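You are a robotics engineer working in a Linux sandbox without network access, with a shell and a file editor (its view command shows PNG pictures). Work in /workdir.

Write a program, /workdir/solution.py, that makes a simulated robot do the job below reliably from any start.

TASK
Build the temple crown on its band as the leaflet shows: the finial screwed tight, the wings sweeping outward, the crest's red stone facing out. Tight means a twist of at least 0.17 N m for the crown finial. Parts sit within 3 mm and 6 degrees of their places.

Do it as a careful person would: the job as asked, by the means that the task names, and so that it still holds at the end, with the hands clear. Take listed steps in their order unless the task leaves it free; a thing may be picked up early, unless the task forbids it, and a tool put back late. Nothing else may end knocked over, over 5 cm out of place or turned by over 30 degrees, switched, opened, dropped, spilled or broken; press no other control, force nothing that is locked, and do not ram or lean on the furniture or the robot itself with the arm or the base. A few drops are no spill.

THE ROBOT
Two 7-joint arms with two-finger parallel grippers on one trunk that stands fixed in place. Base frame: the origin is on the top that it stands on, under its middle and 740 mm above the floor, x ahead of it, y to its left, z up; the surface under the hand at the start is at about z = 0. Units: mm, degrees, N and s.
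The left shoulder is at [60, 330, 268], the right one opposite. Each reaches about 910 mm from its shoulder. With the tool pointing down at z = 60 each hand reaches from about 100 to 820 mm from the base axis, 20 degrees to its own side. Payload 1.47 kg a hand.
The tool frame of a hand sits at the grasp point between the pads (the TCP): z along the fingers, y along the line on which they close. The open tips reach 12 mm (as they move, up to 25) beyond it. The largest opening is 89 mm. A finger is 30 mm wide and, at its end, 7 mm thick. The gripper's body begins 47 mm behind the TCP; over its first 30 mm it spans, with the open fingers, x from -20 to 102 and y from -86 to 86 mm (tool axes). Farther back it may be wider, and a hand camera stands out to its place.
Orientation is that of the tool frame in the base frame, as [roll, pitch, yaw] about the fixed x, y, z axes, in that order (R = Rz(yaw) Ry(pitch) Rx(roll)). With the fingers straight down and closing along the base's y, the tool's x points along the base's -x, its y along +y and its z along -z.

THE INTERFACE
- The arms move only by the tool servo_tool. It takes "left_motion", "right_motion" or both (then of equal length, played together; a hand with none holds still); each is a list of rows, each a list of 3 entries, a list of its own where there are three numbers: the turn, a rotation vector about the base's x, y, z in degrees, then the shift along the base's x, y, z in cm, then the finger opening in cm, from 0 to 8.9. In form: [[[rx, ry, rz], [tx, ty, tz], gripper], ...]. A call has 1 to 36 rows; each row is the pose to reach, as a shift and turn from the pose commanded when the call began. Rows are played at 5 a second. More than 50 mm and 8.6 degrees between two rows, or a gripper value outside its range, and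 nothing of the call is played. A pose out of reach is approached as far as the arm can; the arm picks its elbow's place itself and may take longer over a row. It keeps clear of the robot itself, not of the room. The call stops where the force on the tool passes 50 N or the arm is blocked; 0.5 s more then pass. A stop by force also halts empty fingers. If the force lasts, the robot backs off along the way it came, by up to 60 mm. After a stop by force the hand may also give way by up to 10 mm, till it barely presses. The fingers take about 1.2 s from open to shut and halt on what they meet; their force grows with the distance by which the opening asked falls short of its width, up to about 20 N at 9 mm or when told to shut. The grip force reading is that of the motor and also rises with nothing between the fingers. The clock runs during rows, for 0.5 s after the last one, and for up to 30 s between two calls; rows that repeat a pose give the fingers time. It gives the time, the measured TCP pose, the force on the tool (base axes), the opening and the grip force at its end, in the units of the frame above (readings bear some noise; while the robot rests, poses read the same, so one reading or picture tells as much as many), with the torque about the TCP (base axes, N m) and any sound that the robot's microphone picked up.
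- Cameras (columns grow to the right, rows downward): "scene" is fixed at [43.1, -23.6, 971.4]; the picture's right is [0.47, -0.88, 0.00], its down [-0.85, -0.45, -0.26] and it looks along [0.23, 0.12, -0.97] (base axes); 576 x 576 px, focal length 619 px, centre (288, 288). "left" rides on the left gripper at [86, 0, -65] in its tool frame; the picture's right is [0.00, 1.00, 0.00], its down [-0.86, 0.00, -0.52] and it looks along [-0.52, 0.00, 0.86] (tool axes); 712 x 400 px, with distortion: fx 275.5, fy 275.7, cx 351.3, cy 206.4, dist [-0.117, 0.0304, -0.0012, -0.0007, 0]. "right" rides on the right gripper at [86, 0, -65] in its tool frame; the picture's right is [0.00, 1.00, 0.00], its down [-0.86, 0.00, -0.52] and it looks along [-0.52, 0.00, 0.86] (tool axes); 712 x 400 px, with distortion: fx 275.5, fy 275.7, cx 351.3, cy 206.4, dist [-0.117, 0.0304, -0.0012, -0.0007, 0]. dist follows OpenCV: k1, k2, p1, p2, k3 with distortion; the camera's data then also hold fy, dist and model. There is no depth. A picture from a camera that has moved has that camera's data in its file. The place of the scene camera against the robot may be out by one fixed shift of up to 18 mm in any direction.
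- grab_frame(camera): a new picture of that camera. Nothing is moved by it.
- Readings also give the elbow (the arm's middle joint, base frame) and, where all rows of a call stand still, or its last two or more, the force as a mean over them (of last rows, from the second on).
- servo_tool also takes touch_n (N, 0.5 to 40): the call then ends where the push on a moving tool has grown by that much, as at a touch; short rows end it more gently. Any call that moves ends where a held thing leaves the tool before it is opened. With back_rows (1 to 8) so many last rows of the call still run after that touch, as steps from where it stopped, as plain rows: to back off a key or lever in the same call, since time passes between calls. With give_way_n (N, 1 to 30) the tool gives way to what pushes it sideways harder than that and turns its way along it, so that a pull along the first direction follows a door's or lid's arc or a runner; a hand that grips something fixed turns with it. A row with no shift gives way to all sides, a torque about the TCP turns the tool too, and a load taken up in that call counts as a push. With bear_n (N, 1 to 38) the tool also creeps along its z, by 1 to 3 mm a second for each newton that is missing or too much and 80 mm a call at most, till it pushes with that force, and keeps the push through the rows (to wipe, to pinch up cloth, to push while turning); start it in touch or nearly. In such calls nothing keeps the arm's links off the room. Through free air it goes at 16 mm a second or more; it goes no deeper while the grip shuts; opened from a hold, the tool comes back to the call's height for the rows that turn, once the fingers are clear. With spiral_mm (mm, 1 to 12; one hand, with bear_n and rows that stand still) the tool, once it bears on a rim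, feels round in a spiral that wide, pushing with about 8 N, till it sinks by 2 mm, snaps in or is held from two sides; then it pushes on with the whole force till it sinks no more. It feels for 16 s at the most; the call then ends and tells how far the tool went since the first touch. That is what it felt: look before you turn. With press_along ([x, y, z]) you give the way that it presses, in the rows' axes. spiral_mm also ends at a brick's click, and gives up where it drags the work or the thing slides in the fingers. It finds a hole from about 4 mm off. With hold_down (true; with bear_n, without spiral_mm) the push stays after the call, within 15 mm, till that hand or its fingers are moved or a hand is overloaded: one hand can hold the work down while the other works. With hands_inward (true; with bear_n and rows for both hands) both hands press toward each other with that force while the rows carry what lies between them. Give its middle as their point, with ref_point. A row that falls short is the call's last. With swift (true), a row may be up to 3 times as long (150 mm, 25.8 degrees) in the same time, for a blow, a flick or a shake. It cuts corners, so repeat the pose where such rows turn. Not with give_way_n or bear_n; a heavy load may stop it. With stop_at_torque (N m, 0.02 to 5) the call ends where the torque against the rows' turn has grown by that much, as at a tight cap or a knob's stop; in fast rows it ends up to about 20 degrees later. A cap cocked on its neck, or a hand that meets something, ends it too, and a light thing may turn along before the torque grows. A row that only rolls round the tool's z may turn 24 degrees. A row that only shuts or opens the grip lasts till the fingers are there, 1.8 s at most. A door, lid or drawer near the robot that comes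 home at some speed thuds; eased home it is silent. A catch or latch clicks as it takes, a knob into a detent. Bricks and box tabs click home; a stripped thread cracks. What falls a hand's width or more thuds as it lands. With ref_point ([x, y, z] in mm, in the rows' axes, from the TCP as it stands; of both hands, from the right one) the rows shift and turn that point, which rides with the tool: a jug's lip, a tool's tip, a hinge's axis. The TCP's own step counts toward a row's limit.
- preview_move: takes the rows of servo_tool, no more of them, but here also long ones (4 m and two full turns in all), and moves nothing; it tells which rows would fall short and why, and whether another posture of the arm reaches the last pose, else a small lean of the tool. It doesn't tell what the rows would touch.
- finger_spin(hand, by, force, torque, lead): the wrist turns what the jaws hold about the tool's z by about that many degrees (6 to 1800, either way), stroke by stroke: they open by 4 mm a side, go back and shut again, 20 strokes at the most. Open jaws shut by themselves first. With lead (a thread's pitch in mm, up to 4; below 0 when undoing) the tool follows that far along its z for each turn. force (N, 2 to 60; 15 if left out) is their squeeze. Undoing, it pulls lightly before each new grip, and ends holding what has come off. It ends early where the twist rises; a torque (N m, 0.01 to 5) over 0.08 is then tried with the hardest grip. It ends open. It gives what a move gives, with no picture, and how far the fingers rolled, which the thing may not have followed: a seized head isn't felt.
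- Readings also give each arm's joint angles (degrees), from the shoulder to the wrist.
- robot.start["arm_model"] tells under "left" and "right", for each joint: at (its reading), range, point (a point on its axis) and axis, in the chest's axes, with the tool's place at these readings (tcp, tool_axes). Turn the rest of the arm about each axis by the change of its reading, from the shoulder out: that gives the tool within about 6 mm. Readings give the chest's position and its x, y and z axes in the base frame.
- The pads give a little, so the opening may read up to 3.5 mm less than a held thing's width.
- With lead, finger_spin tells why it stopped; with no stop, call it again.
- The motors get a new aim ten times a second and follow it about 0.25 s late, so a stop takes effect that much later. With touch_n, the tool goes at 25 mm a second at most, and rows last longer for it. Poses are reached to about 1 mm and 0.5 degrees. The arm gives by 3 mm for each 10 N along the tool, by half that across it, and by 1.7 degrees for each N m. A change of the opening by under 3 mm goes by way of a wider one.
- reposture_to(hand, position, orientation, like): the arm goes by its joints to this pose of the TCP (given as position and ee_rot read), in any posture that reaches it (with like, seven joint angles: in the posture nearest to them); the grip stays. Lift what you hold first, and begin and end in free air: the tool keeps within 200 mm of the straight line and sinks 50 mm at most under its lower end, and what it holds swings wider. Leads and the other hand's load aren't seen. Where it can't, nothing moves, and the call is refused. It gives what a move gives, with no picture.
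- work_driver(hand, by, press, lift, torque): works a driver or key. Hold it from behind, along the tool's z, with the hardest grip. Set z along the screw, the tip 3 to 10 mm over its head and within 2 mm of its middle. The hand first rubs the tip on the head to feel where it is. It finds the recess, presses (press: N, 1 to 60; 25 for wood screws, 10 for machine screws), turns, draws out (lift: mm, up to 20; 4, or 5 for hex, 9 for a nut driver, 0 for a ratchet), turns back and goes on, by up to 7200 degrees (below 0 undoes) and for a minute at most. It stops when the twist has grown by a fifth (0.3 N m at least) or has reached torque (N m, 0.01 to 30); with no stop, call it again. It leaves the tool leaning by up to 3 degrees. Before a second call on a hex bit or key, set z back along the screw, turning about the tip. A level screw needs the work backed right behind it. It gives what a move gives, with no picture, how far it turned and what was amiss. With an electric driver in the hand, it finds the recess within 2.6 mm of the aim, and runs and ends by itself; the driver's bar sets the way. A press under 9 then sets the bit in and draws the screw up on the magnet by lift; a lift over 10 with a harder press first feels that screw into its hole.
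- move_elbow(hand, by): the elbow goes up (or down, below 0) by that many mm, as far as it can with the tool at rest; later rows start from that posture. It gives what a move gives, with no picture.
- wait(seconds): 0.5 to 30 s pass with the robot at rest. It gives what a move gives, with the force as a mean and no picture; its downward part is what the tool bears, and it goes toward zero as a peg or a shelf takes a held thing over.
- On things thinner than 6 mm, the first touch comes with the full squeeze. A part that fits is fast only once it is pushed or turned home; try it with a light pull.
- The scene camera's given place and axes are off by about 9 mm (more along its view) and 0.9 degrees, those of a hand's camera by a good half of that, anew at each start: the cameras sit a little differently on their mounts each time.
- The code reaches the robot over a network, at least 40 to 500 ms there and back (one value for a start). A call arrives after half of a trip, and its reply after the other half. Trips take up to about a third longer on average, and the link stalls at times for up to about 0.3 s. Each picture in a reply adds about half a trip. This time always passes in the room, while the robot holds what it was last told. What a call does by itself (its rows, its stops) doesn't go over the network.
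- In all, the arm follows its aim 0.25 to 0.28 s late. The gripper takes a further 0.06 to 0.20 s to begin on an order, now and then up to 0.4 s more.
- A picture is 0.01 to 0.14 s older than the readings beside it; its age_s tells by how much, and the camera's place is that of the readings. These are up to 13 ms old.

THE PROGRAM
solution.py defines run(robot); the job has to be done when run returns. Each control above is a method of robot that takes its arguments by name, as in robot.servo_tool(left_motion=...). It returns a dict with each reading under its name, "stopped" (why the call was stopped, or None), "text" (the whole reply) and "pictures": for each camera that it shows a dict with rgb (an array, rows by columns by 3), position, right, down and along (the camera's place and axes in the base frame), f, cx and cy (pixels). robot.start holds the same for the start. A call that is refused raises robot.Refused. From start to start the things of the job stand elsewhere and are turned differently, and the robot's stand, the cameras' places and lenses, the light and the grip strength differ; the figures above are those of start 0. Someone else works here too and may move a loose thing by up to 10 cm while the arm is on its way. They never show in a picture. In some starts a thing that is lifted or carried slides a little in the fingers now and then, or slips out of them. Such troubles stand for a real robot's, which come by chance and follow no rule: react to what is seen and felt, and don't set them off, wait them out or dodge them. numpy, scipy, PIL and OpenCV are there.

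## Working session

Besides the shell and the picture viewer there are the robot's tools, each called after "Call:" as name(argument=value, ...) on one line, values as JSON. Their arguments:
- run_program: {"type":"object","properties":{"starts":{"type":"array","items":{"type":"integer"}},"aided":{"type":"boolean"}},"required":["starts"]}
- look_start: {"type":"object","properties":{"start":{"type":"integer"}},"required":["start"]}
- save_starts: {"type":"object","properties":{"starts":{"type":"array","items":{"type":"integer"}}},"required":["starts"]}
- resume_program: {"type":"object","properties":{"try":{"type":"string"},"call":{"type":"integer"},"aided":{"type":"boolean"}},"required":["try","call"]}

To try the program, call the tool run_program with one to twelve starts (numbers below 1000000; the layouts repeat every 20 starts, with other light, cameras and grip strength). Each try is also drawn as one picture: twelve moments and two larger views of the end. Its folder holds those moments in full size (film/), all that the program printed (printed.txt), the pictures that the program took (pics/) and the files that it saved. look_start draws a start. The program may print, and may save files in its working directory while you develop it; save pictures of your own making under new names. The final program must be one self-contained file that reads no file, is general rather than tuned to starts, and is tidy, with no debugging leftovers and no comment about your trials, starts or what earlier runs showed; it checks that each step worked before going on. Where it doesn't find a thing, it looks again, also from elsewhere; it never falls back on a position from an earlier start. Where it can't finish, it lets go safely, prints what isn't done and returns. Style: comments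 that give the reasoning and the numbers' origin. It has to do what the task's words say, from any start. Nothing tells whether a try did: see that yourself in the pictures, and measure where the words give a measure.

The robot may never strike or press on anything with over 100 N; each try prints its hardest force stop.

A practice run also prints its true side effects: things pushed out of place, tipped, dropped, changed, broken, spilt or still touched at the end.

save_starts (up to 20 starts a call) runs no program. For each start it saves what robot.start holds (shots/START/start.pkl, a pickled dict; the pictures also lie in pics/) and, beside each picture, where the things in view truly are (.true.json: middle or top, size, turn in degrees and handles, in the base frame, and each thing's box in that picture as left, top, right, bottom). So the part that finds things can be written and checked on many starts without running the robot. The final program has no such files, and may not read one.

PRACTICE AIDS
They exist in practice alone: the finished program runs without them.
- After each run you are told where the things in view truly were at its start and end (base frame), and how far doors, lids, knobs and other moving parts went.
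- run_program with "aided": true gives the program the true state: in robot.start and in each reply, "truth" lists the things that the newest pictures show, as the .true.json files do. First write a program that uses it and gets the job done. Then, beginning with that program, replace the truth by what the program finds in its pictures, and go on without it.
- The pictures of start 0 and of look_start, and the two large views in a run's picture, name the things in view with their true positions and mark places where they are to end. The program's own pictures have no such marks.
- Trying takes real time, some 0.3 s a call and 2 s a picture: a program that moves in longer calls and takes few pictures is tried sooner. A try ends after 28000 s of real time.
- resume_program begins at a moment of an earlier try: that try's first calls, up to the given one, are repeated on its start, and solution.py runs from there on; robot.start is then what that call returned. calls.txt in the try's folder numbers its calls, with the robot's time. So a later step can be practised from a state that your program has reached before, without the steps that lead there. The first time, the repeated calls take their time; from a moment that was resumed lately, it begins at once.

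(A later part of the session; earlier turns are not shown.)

View /workdir/view/a.png

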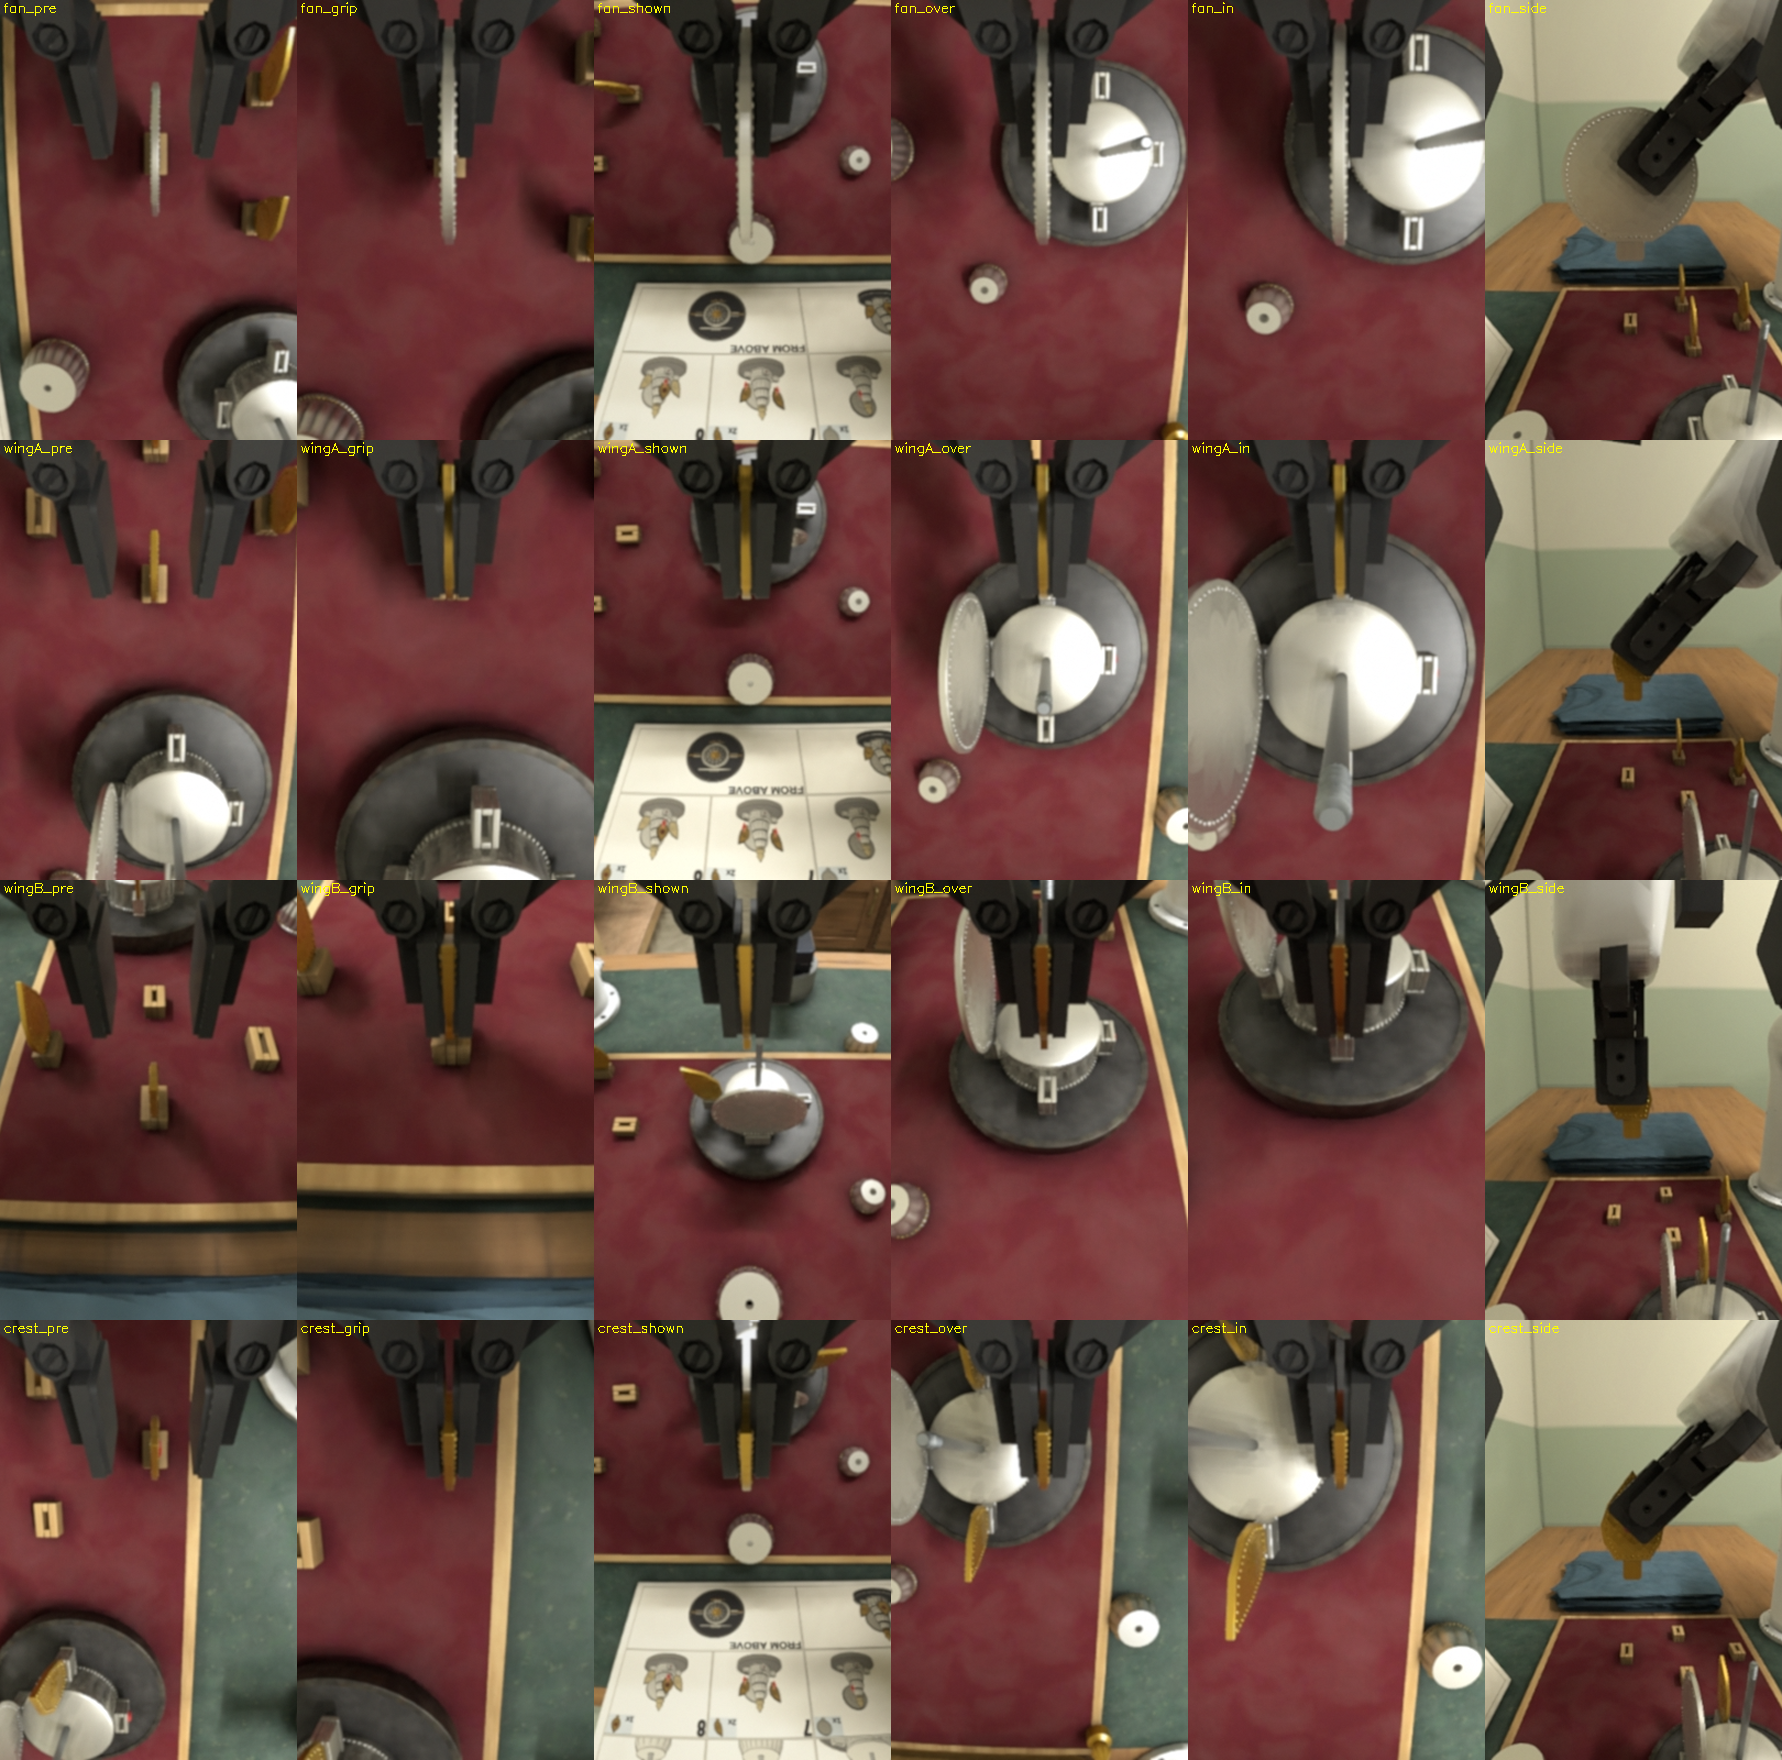

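```bash
cd /workdir; ls; ls dev runs; cat dev/base.py
```

```text
dev
mont.py
pics
runs
shots
solution.py
start0
tab.py
view
dev:
ba.py
base.py
chk.py
e1.py
e2.py
e3.py
e4.py
e5.py
e6.py
e7.py
m1.py
m2.py
m3.py
vis0.py

runs:
002_start1
003_start0
004_start0
005_start0
006_start0
007_start0
008_start12
009_start7
import numpy as np, cv2, pickle, os, time
from scipy.spatial.transform import Rotation as Rot
np.set_printoptions(precision=2,suppress=True,linewidth=200)
def rz(a): return Rot.from_euler('z',a,degrees=True).as_matrix()
def ry(a): return Rot.from_euler('y',a,degrees=True).as_matrix()
def rx(a): return Rot.from_euler('x',a,degrees=True).as_matrix()
def rv(v): return Rot.from_rotvec(v,degrees=True).as_matrix()
def lg(R): return Rot.from_matrix(R).as_rotvec(degrees=True)
def wrap(a): return (a+180)%360-180
OUT=np.diag([1.,-1,-1])
def ori(head,tilt=0): return rz(head)@ry(-tilt)@OUT   # camera side toward heading; tilt>0 lifts the camera side
CAM=np.array([86.,0,-65])
SH={'left':np.array([60,330.]),'right':np.array([60,-330.])}
def split(R):
    z=R[:,2]; ax=np.cross([0,0,-1],z); s=np.linalg.norm(ax); sw=ax/max(s,1e-9)*np.degrees(np.arctan2(s,-z[2]))
    x=(rv(-sw)@R)[:,0]; return sw,np.degrees(np.arctan2(x[1],x[0]))
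def azi(h,p): d=np.array(p)[:2]-SH[h]; return np.degrees(np.arctan2(d[1],d[0]))
class Bot:
    def __init__(s,robot):
        s.r=robot; s.last=robot.start; s.grip={h:min(89,robot.start[h+'_width']) for h in('left','right')}
    def pose(s,h):
        return np.array(s.last[h+'_position'],float),Rot.from_euler('xyz',s.last[h+'_ee_rot'],degrees=True).as_matrix()
    def path(s,h,p,R,step,astep):
        p0,R0=s.pose(h); sw0,t0=split(R0); sw1,t1=split(R); p=np.array(p,float)
        j7=s.last[h+'_joint angles'][6]*(1 if h=='right' else -1)
        rel0=-j7+wrap(t0-azi(h,p0)+j7); rel1=wrap(t1-azi(h,p))
        dt=rel1-rel0+azi(h,p)-azi(h,p0)
        if abs(wrap(dt))<15 and np.linalg.norm(p-p0)<60: dt=wrap(dt)
        n=int(max(1,np.ceil(np.linalg.norm(p-p0)/step),np.ceil(np.hypot(dt,np.linalg.norm(sw1-sw0))*1.05/astep)))
        return [(p0+(p-p0)*k/n, rv(sw0+(sw1-sw0)*k/n)@ori(t0+dt*k/n)) for k in range(1,n+1)]
    def go(s,h,p=None,R=None,g=None,step=40,astep=8,hold=0,quiet=False,**kw):
        p0,R0=s.pose(h)
        if p is None:p=p0
        if R is None:R=R0
        if g is not None: s.grip[h]=g
        path=s.path(h,p,R,step,astep); path+=[path[-1]]*hold
        while path:
            part,path=path[:20],path[20:]
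            s.last=s.r.servo_tool(**{h+'_motion':[[lg(b@R0.T).tolist(),((a-p0)/10).tolist(),s.grip[h]/10] for a,b in part]},**kw)
            p0,R0=part[-1]
            if s.last['stopped']: break
        if not quiet: s.show(h,'go',p,R)
        return s.last
    def show(s,h,tag,p=None,R=None):
        p1,R1=s.pose(h); L=s.last
        print(tag,h[0],p1,'' if p is None else f'err {p1-p} {lg(R1@R.T)}','F',L[h+'_contact_force'],'T',L[h+'_wrist_torque'],'w',L[h+'_width'],L[h+'_grasp_force'],'J',np.round(L[h+'_joint angles']).astype(int),'ez',L[h+'_elbow'][2],L['stopped'],'t',L['clock'])
    def snap(s,c,name):
        r=s.r.grab_frame(camera=c); p=r['pictures'][c]
        p=dict(p); p['tools']={h:s.pose(h) for h in SH}; p['truth']=r.get('truth'); p['widths']={h:s.last[h+'_width'] for h in SH}
        pickle.dump(p,open(name+'.pkl','wb')); cv2.imwrite(name+'.png',p['rgb'][:,:,::-1]); return p
    def lookat(s,h,target,R,dist,**kw):
        along=R@np.array([-.516,0,.8565]); return s.go(h,np.array(target)-along*dist-R@CAM,R,**kw)
    def settle(s,h,p,R,tol=.45,n=5):
        for k in range(n):
            p0,R0=s.pose(h); e=np.array(p)-p0
            if np.linalg.norm(e[:2])<tol and abs(e[2])<1.5: break
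            s.last=s.r.servo_tool(**{h+'_motion':[[(lg(R@R0.T)*.5).tolist(),(e*.07).tolist(),s.grip[h]/10]]})
        s.show(h,f'settle{k}',p,R)
    def truth(s):
        T={}
        for t in s.r.grab_frame(camera='scene')['truth']: T.setdefault(t['name'],[]).append(t)
        return T
def tipz(w): return np.sqrt(55**2-(w/2-9)**2)-30
```

```bash
cd /workdir; cat dev/e6.py; cat dev/e7.py; cat dev/vis0.py; cat mont.py; cat tab.py
```

```text
def run(robot):
    b=Bot(robot); T={}
    for t in robot.start['truth']: T.setdefault(t['name'],[]).append(t)
    b.go('left',[330,400,300],ori(0)); b.go('right',[350,-200,300],ori(25))
    B=np.array(T['bedded crown band'][0]['centre'],float)
    seat=64
    for name,d,H in (('large crown tier',56,31),('medium crown tier',44,27),('small crown tier',32,23),('crown finial',25,42)):
        c=np.array(T[name][0]['centre'],float); foot=np.array([c[0],c[1],12]); n=name.split()[0]
        tilt=30 if d==56 else 0
        R=ori(azi('right',c),tilt)
        # the tier's axis meets the fingers' end edge at this height
        hz,ex=(7,-7) if tilt else (3,0)
        off=np.array([ex,0,tipz(d)])
        p=foot+[0,0,hz]-R@off
        b.go('right',[p[0],p[1],230],R,g=d+24); b.go('right',p+[0,0,50],R,hold=1); b.snap('right',n+'_pre')
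        b.go('right',p,R,step=10); b.settle('right',p,R); b.snap('right',n+'_at')
        b.go('right',g=0); p0,R0=b.pose('right'); rel=R0.T@(foot-p0); b.snap('right',n+'_grip')
        b.go('right',p+[0,0,230],R)
        R2=ori(azi('right',B),tilt); q=np.array([B[0],B[1],158])-R2@rel
        b.go('right',q+[0,0,50],R2); b.snap('right',n+'_over')
        b.lookat('left',[B[0],B[1],175],ori(90,-50),330,hold=2); b.snap('left',n+'_side')
        b.go('right',q+[0,0,5],R2,step=10); b.settle('right',q+[0,0,5],R2); b.snap('right',n+'_near')
        b.go('right',q+[0,0,-14],R2,step=2,touch_n=4)
        if b.last['stopped']:
            print(b.last['text'][:300])
        if d==25:
            b.snap('left',n+'_on')
            for k in range(3):
                b.last=robot.finger_spin(hand='right',by=1800,force=15,torque=.25,lead=1.5); b.show('right','spin'); print(b.last['text'][:400])
                print([t for t in b.truth()[name]])
            b.grip['right']=45
        else:
            if b.last['stopped']:
                b.last=robot.servo_tool(right_motion=[[[0,0,0],[0,0,0],0]]*3,bear_n=8,spiral_mm=4,press_along=[0,0,-1]); b.show('right','spiral'); print(b.last['text'][:300])
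            b.go('right',q+[0,0,seat-158-6],R2,step=5,touch_n=6); print('seat',(b.pose('right')[0]+R2@rel))
            b.go('right',g=d+16); seat+=H
        b.go('right',b.pose('right')[0]+[0,0,110]); b.snap('left',n+'_done')
        print([t for t in b.truth()[name]])
        b.go('left',[330,400,300],ori(0))
def run(robot):
    b=Bot(robot); T={}
    for t in robot.start['truth']: T.setdefault(t['name'],[]).append(t)
    b.go('right',[350,-200,300],ori(25)); b.go('left',[330,230,300],ori(60,-45))
    B=np.array(T['bedded crown band'][0]['centre'],float); B[2]=0; RB=rz(T['bedded crown band'][0]['yaw'])
    jobs=[('fan','round crown fan',0,0,[0,40.5],0,90,40,[12,62]),('wingA','crown wing',0,5.5,[47.5,0],0,90,40,[6,38]),('wingB','crown wing',1,5.5,[-47.5,0],180,-90,0,[6,38]),('crest','leaf crest',0,0,[0,-40.5],0,90,45,[5,42])]
    for n,name,i,dy,sock,turn,head,tilt,(gu,gv) in jobs:
        c=np.array(T[name][i]['centre'],float); foot=np.array([c[0],c[1]+dy,13]); RP=rz(-90)
        R=ori(head,tilt); p=foot+RP@[gu,0,gv]-R@[0,0,12]
        b.go('right',[p[0],p[1],230],R,g=30); b.go('right',p+[0,0,70],R,hold=1); b.snap('right',n+'_pre')
        b.go('right',p,R,step=15); b.settle('right',p,R)
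        b.go('right',g=0); p0,R0=b.pose('right'); rel=R0.T@(foot-p0); relR=R0.T@RP; b.snap('right',n+'_grip')
        b.go('right',p+[0,0,8],R,step=3); b.go('right',p+[0,0,230],R); b.snap('right',n+'_up')
        b.go('right',[330,-60,270],ori(0,tilt),hold=2)
        f=b.pose('right')[0]+b.pose('right')[1]@rel
        b.lookat('left',f+[0,0,35],ori(90,-45),200,hold=3); b.snap('left',n+'_side'); b.snap('right',n+'_shown')
        b.go('left',[330,260,300],ori(60,-45))
        RS=RB@rz(turn); R2=RS@relR.T; q=B+RB@[*sock,0]+[0,0,62]-R2@rel
        b.go('right',q+[0,0,160],R2); b.go('right',q+[0,0,40],R2); b.snap('right',n+'_over')
        b.go('right',q+[0,0,4],R2,step=10); b.settle('right',q+[0,0,4],R2); b.snap('right',n+'_near')
        b.go('right',q+[0,0,-20],R2,step=2,touch_n=4); z=(b.pose('right')[0]+R2@rel); print('foot',z)
        if z[2]>56:
            b.last=robot.servo_tool(right_motion=[[[0,0,0],[0,0,0],0]]*3,bear_n=8,spiral_mm=3,press_along=[0,0,-1]); b.show('right','spiral'); print([l for l in b.last['text'].split('\n') if not l.startswith(('left_','right_','chest'))])
        b.go('right',q+[0,0,-22],R2,step=2,touch_n=12); print('seat',(b.pose('right')[0]+R2@rel)); print([l for l in b.last['text'].split('\n') if not l.startswith(('left_','right_','chest'))])
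        b.snap('right',n+'_in')
        b.go('right',g=13); b.go('right',b.pose('right')[0]+[0,0,30]-R2[:,2]*40); b.go('right',b.pose('right')[0]+[0,0,120]); b.snap('right',n+'_done')
        print([t for t in b.truth()[name]])
import pickle,numpy as np,cv2,glob,sys
from scipy.spatial.transform import Rotation as Rot
from scipy.optimize import least_squares
from scipy.ndimage import map_coordinates
np.set_printoptions(precision=2,suppress=True,linewidth=200)
def rz(a): return Rot.from_euler('z',a,degrees=True).as_matrix()
class V:
    def __init__(s,p,cal=np.zeros(6)):
        if isinstance(p,str): p=pickle.load(open(p,'rb'))
        s.p=p; s.rgb=p['rgb']; s.set(cal)
    def set(s,cal):
        p=s.p; C=Rot.from_matrix(np.array([p['right'],p['down'],p['along']]).T).as_matrix()
        s.o=p['position']+C@cal[:3]; s.R=C@Rot.from_rotvec(cal[3:],degrees=True).as_matrix()
    def proj(s,P):
        p=s.p; q=(np.asarray(P,float)-s.o)@s.R; x=q[...,0]/q[...,2]; y=q[...,1]/q[...,2]; r=x*x+y*y
        k1,k2,p1,p2,k3=p.get('dist',np.zeros(5)); g=1+r*(k1+r*(k2+r*k3))
        return np.stack([p['f']*(x*g+2*p1*x*y+p2*(r+2*x*x))+p['cx'],p.get('fy',p['f'])*(y*g+p1*(r+2*y*y)+2*p2*x*y)+p['cy']],-1)
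    def plane(s,o,ex,ey,w,h,res):
        u,v=np.meshgrid(np.arange(-w/2,w/2,1/res),np.arange(h/2,-h/2,-1/res))
        uv=s.proj(np.array(o)+u[...,None]*np.array(ex)+v[...,None]*np.array(ey)).astype('f4')
        return cv2.remap(s.rgb,uv[...,0],uv[...,1],cv2.INTER_CUBIC)
def grid(im,w,h,res,step=10):
    im=im.copy()
    for u in np.arange(-(w//2//step)*step,w/2,step):
        for v in np.arange(-(h//2//step)*step,h/2,step):
            cv2.drawMarker(im,(int(round((u+w/2)*res)),int(round((h/2-v)*res))),(0,255,255) if u and v else (0,255,0),cv2.MARKER_CROSS,4)
    return im
CR=np.array([-2,2.6,-9.7,.15,.47,.08]); CL=np.array([-3.2,-1.4,8.6,-.5,.32,-.37])
def save(n,ims,cols):
    ims=list(ims)
    while len(ims)%cols: ims.append(ims[0]*0)
    cv2.imwrite(f'view/{n}.png',np.vstack([np.hstack(ims[i:i+cols]) for i in range(0,len(ims),cols)])[:,:,::-1])
import sys,cv2,numpy as np
# mont.py out cols flip(0/1) scale crop(x0,y0,x1,y1|-) files...
out,cols,flip,sc,crop=sys.argv[1],int(sys.argv[2]),int(sys.argv[3]),float(sys.argv[4]),sys.argv[5]
ims=[]
for f in sys.argv[6:]:
    im=cv2.imread(f)
    if crop!='-':
        x0,y0,x1,y1=map(int,crop.split(',')); im=im[y0:y1,x0:x1]
    if flip: im=im[::-1,::-1]
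    im=cv2.resize(im,None,fx=sc,fy=sc,interpolation=cv2.INTER_CUBIC if sc>1 else cv2.INTER_AREA)
    cv2.putText(im,f.split('/')[-1][:-4],(3,12),0,.45,(0,255,255),1)
    ims.append(im)
H=max(i.shape[0] for i in ims);W=max(i.shape[1] for i in ims)
ims=[np.pad(i,((0,H-i.shape[0]),(0,W-i.shape[1]),(0,0))) for i in ims]
while len(ims)%cols: ims.append(ims[0]*0)
cv2.imwrite('view/'+out+'.png',np.vstack([np.hstack(ims[i:i+cols]) for i in range(0,len(ims),cols)]))
import json,pickle
for s in range(20):
    T={}
    for c in ['scene','left','right']:
        for t in json.load(open(f'shots/{s}/pics/000_{c}.true.json'))['things']:
            T.setdefault((t['name'],tuple(t['centre'])),[t,[]])[1].append(c[0])
    d=pickle.load(open(f'shots/{s}/start.pkl','rb'))
    p=d['pictures']['scene']
    print('== start',s,'scene',p['position'],p['along'],p['f'],p['rgb'].shape,'L',d['left_position'],'R',d['right_position'],d['chest position'],d['arm_model']['left']['point'][0])
    for (n,c),(t,cs) in T.items():
        if 'crown' in n or 'crest' in n or 'board' in n:
            print('  %-20s'%n,c,t.get('size'),'yaw',t.get('yaw'),'tilt',t.get('tilt'),t.get('foot_top_z'),''.join(cs))
    print('   others:',[(n,c) for (n,c) in T if not('crown' in n or 'crest' in n or 'board' in n)])
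```

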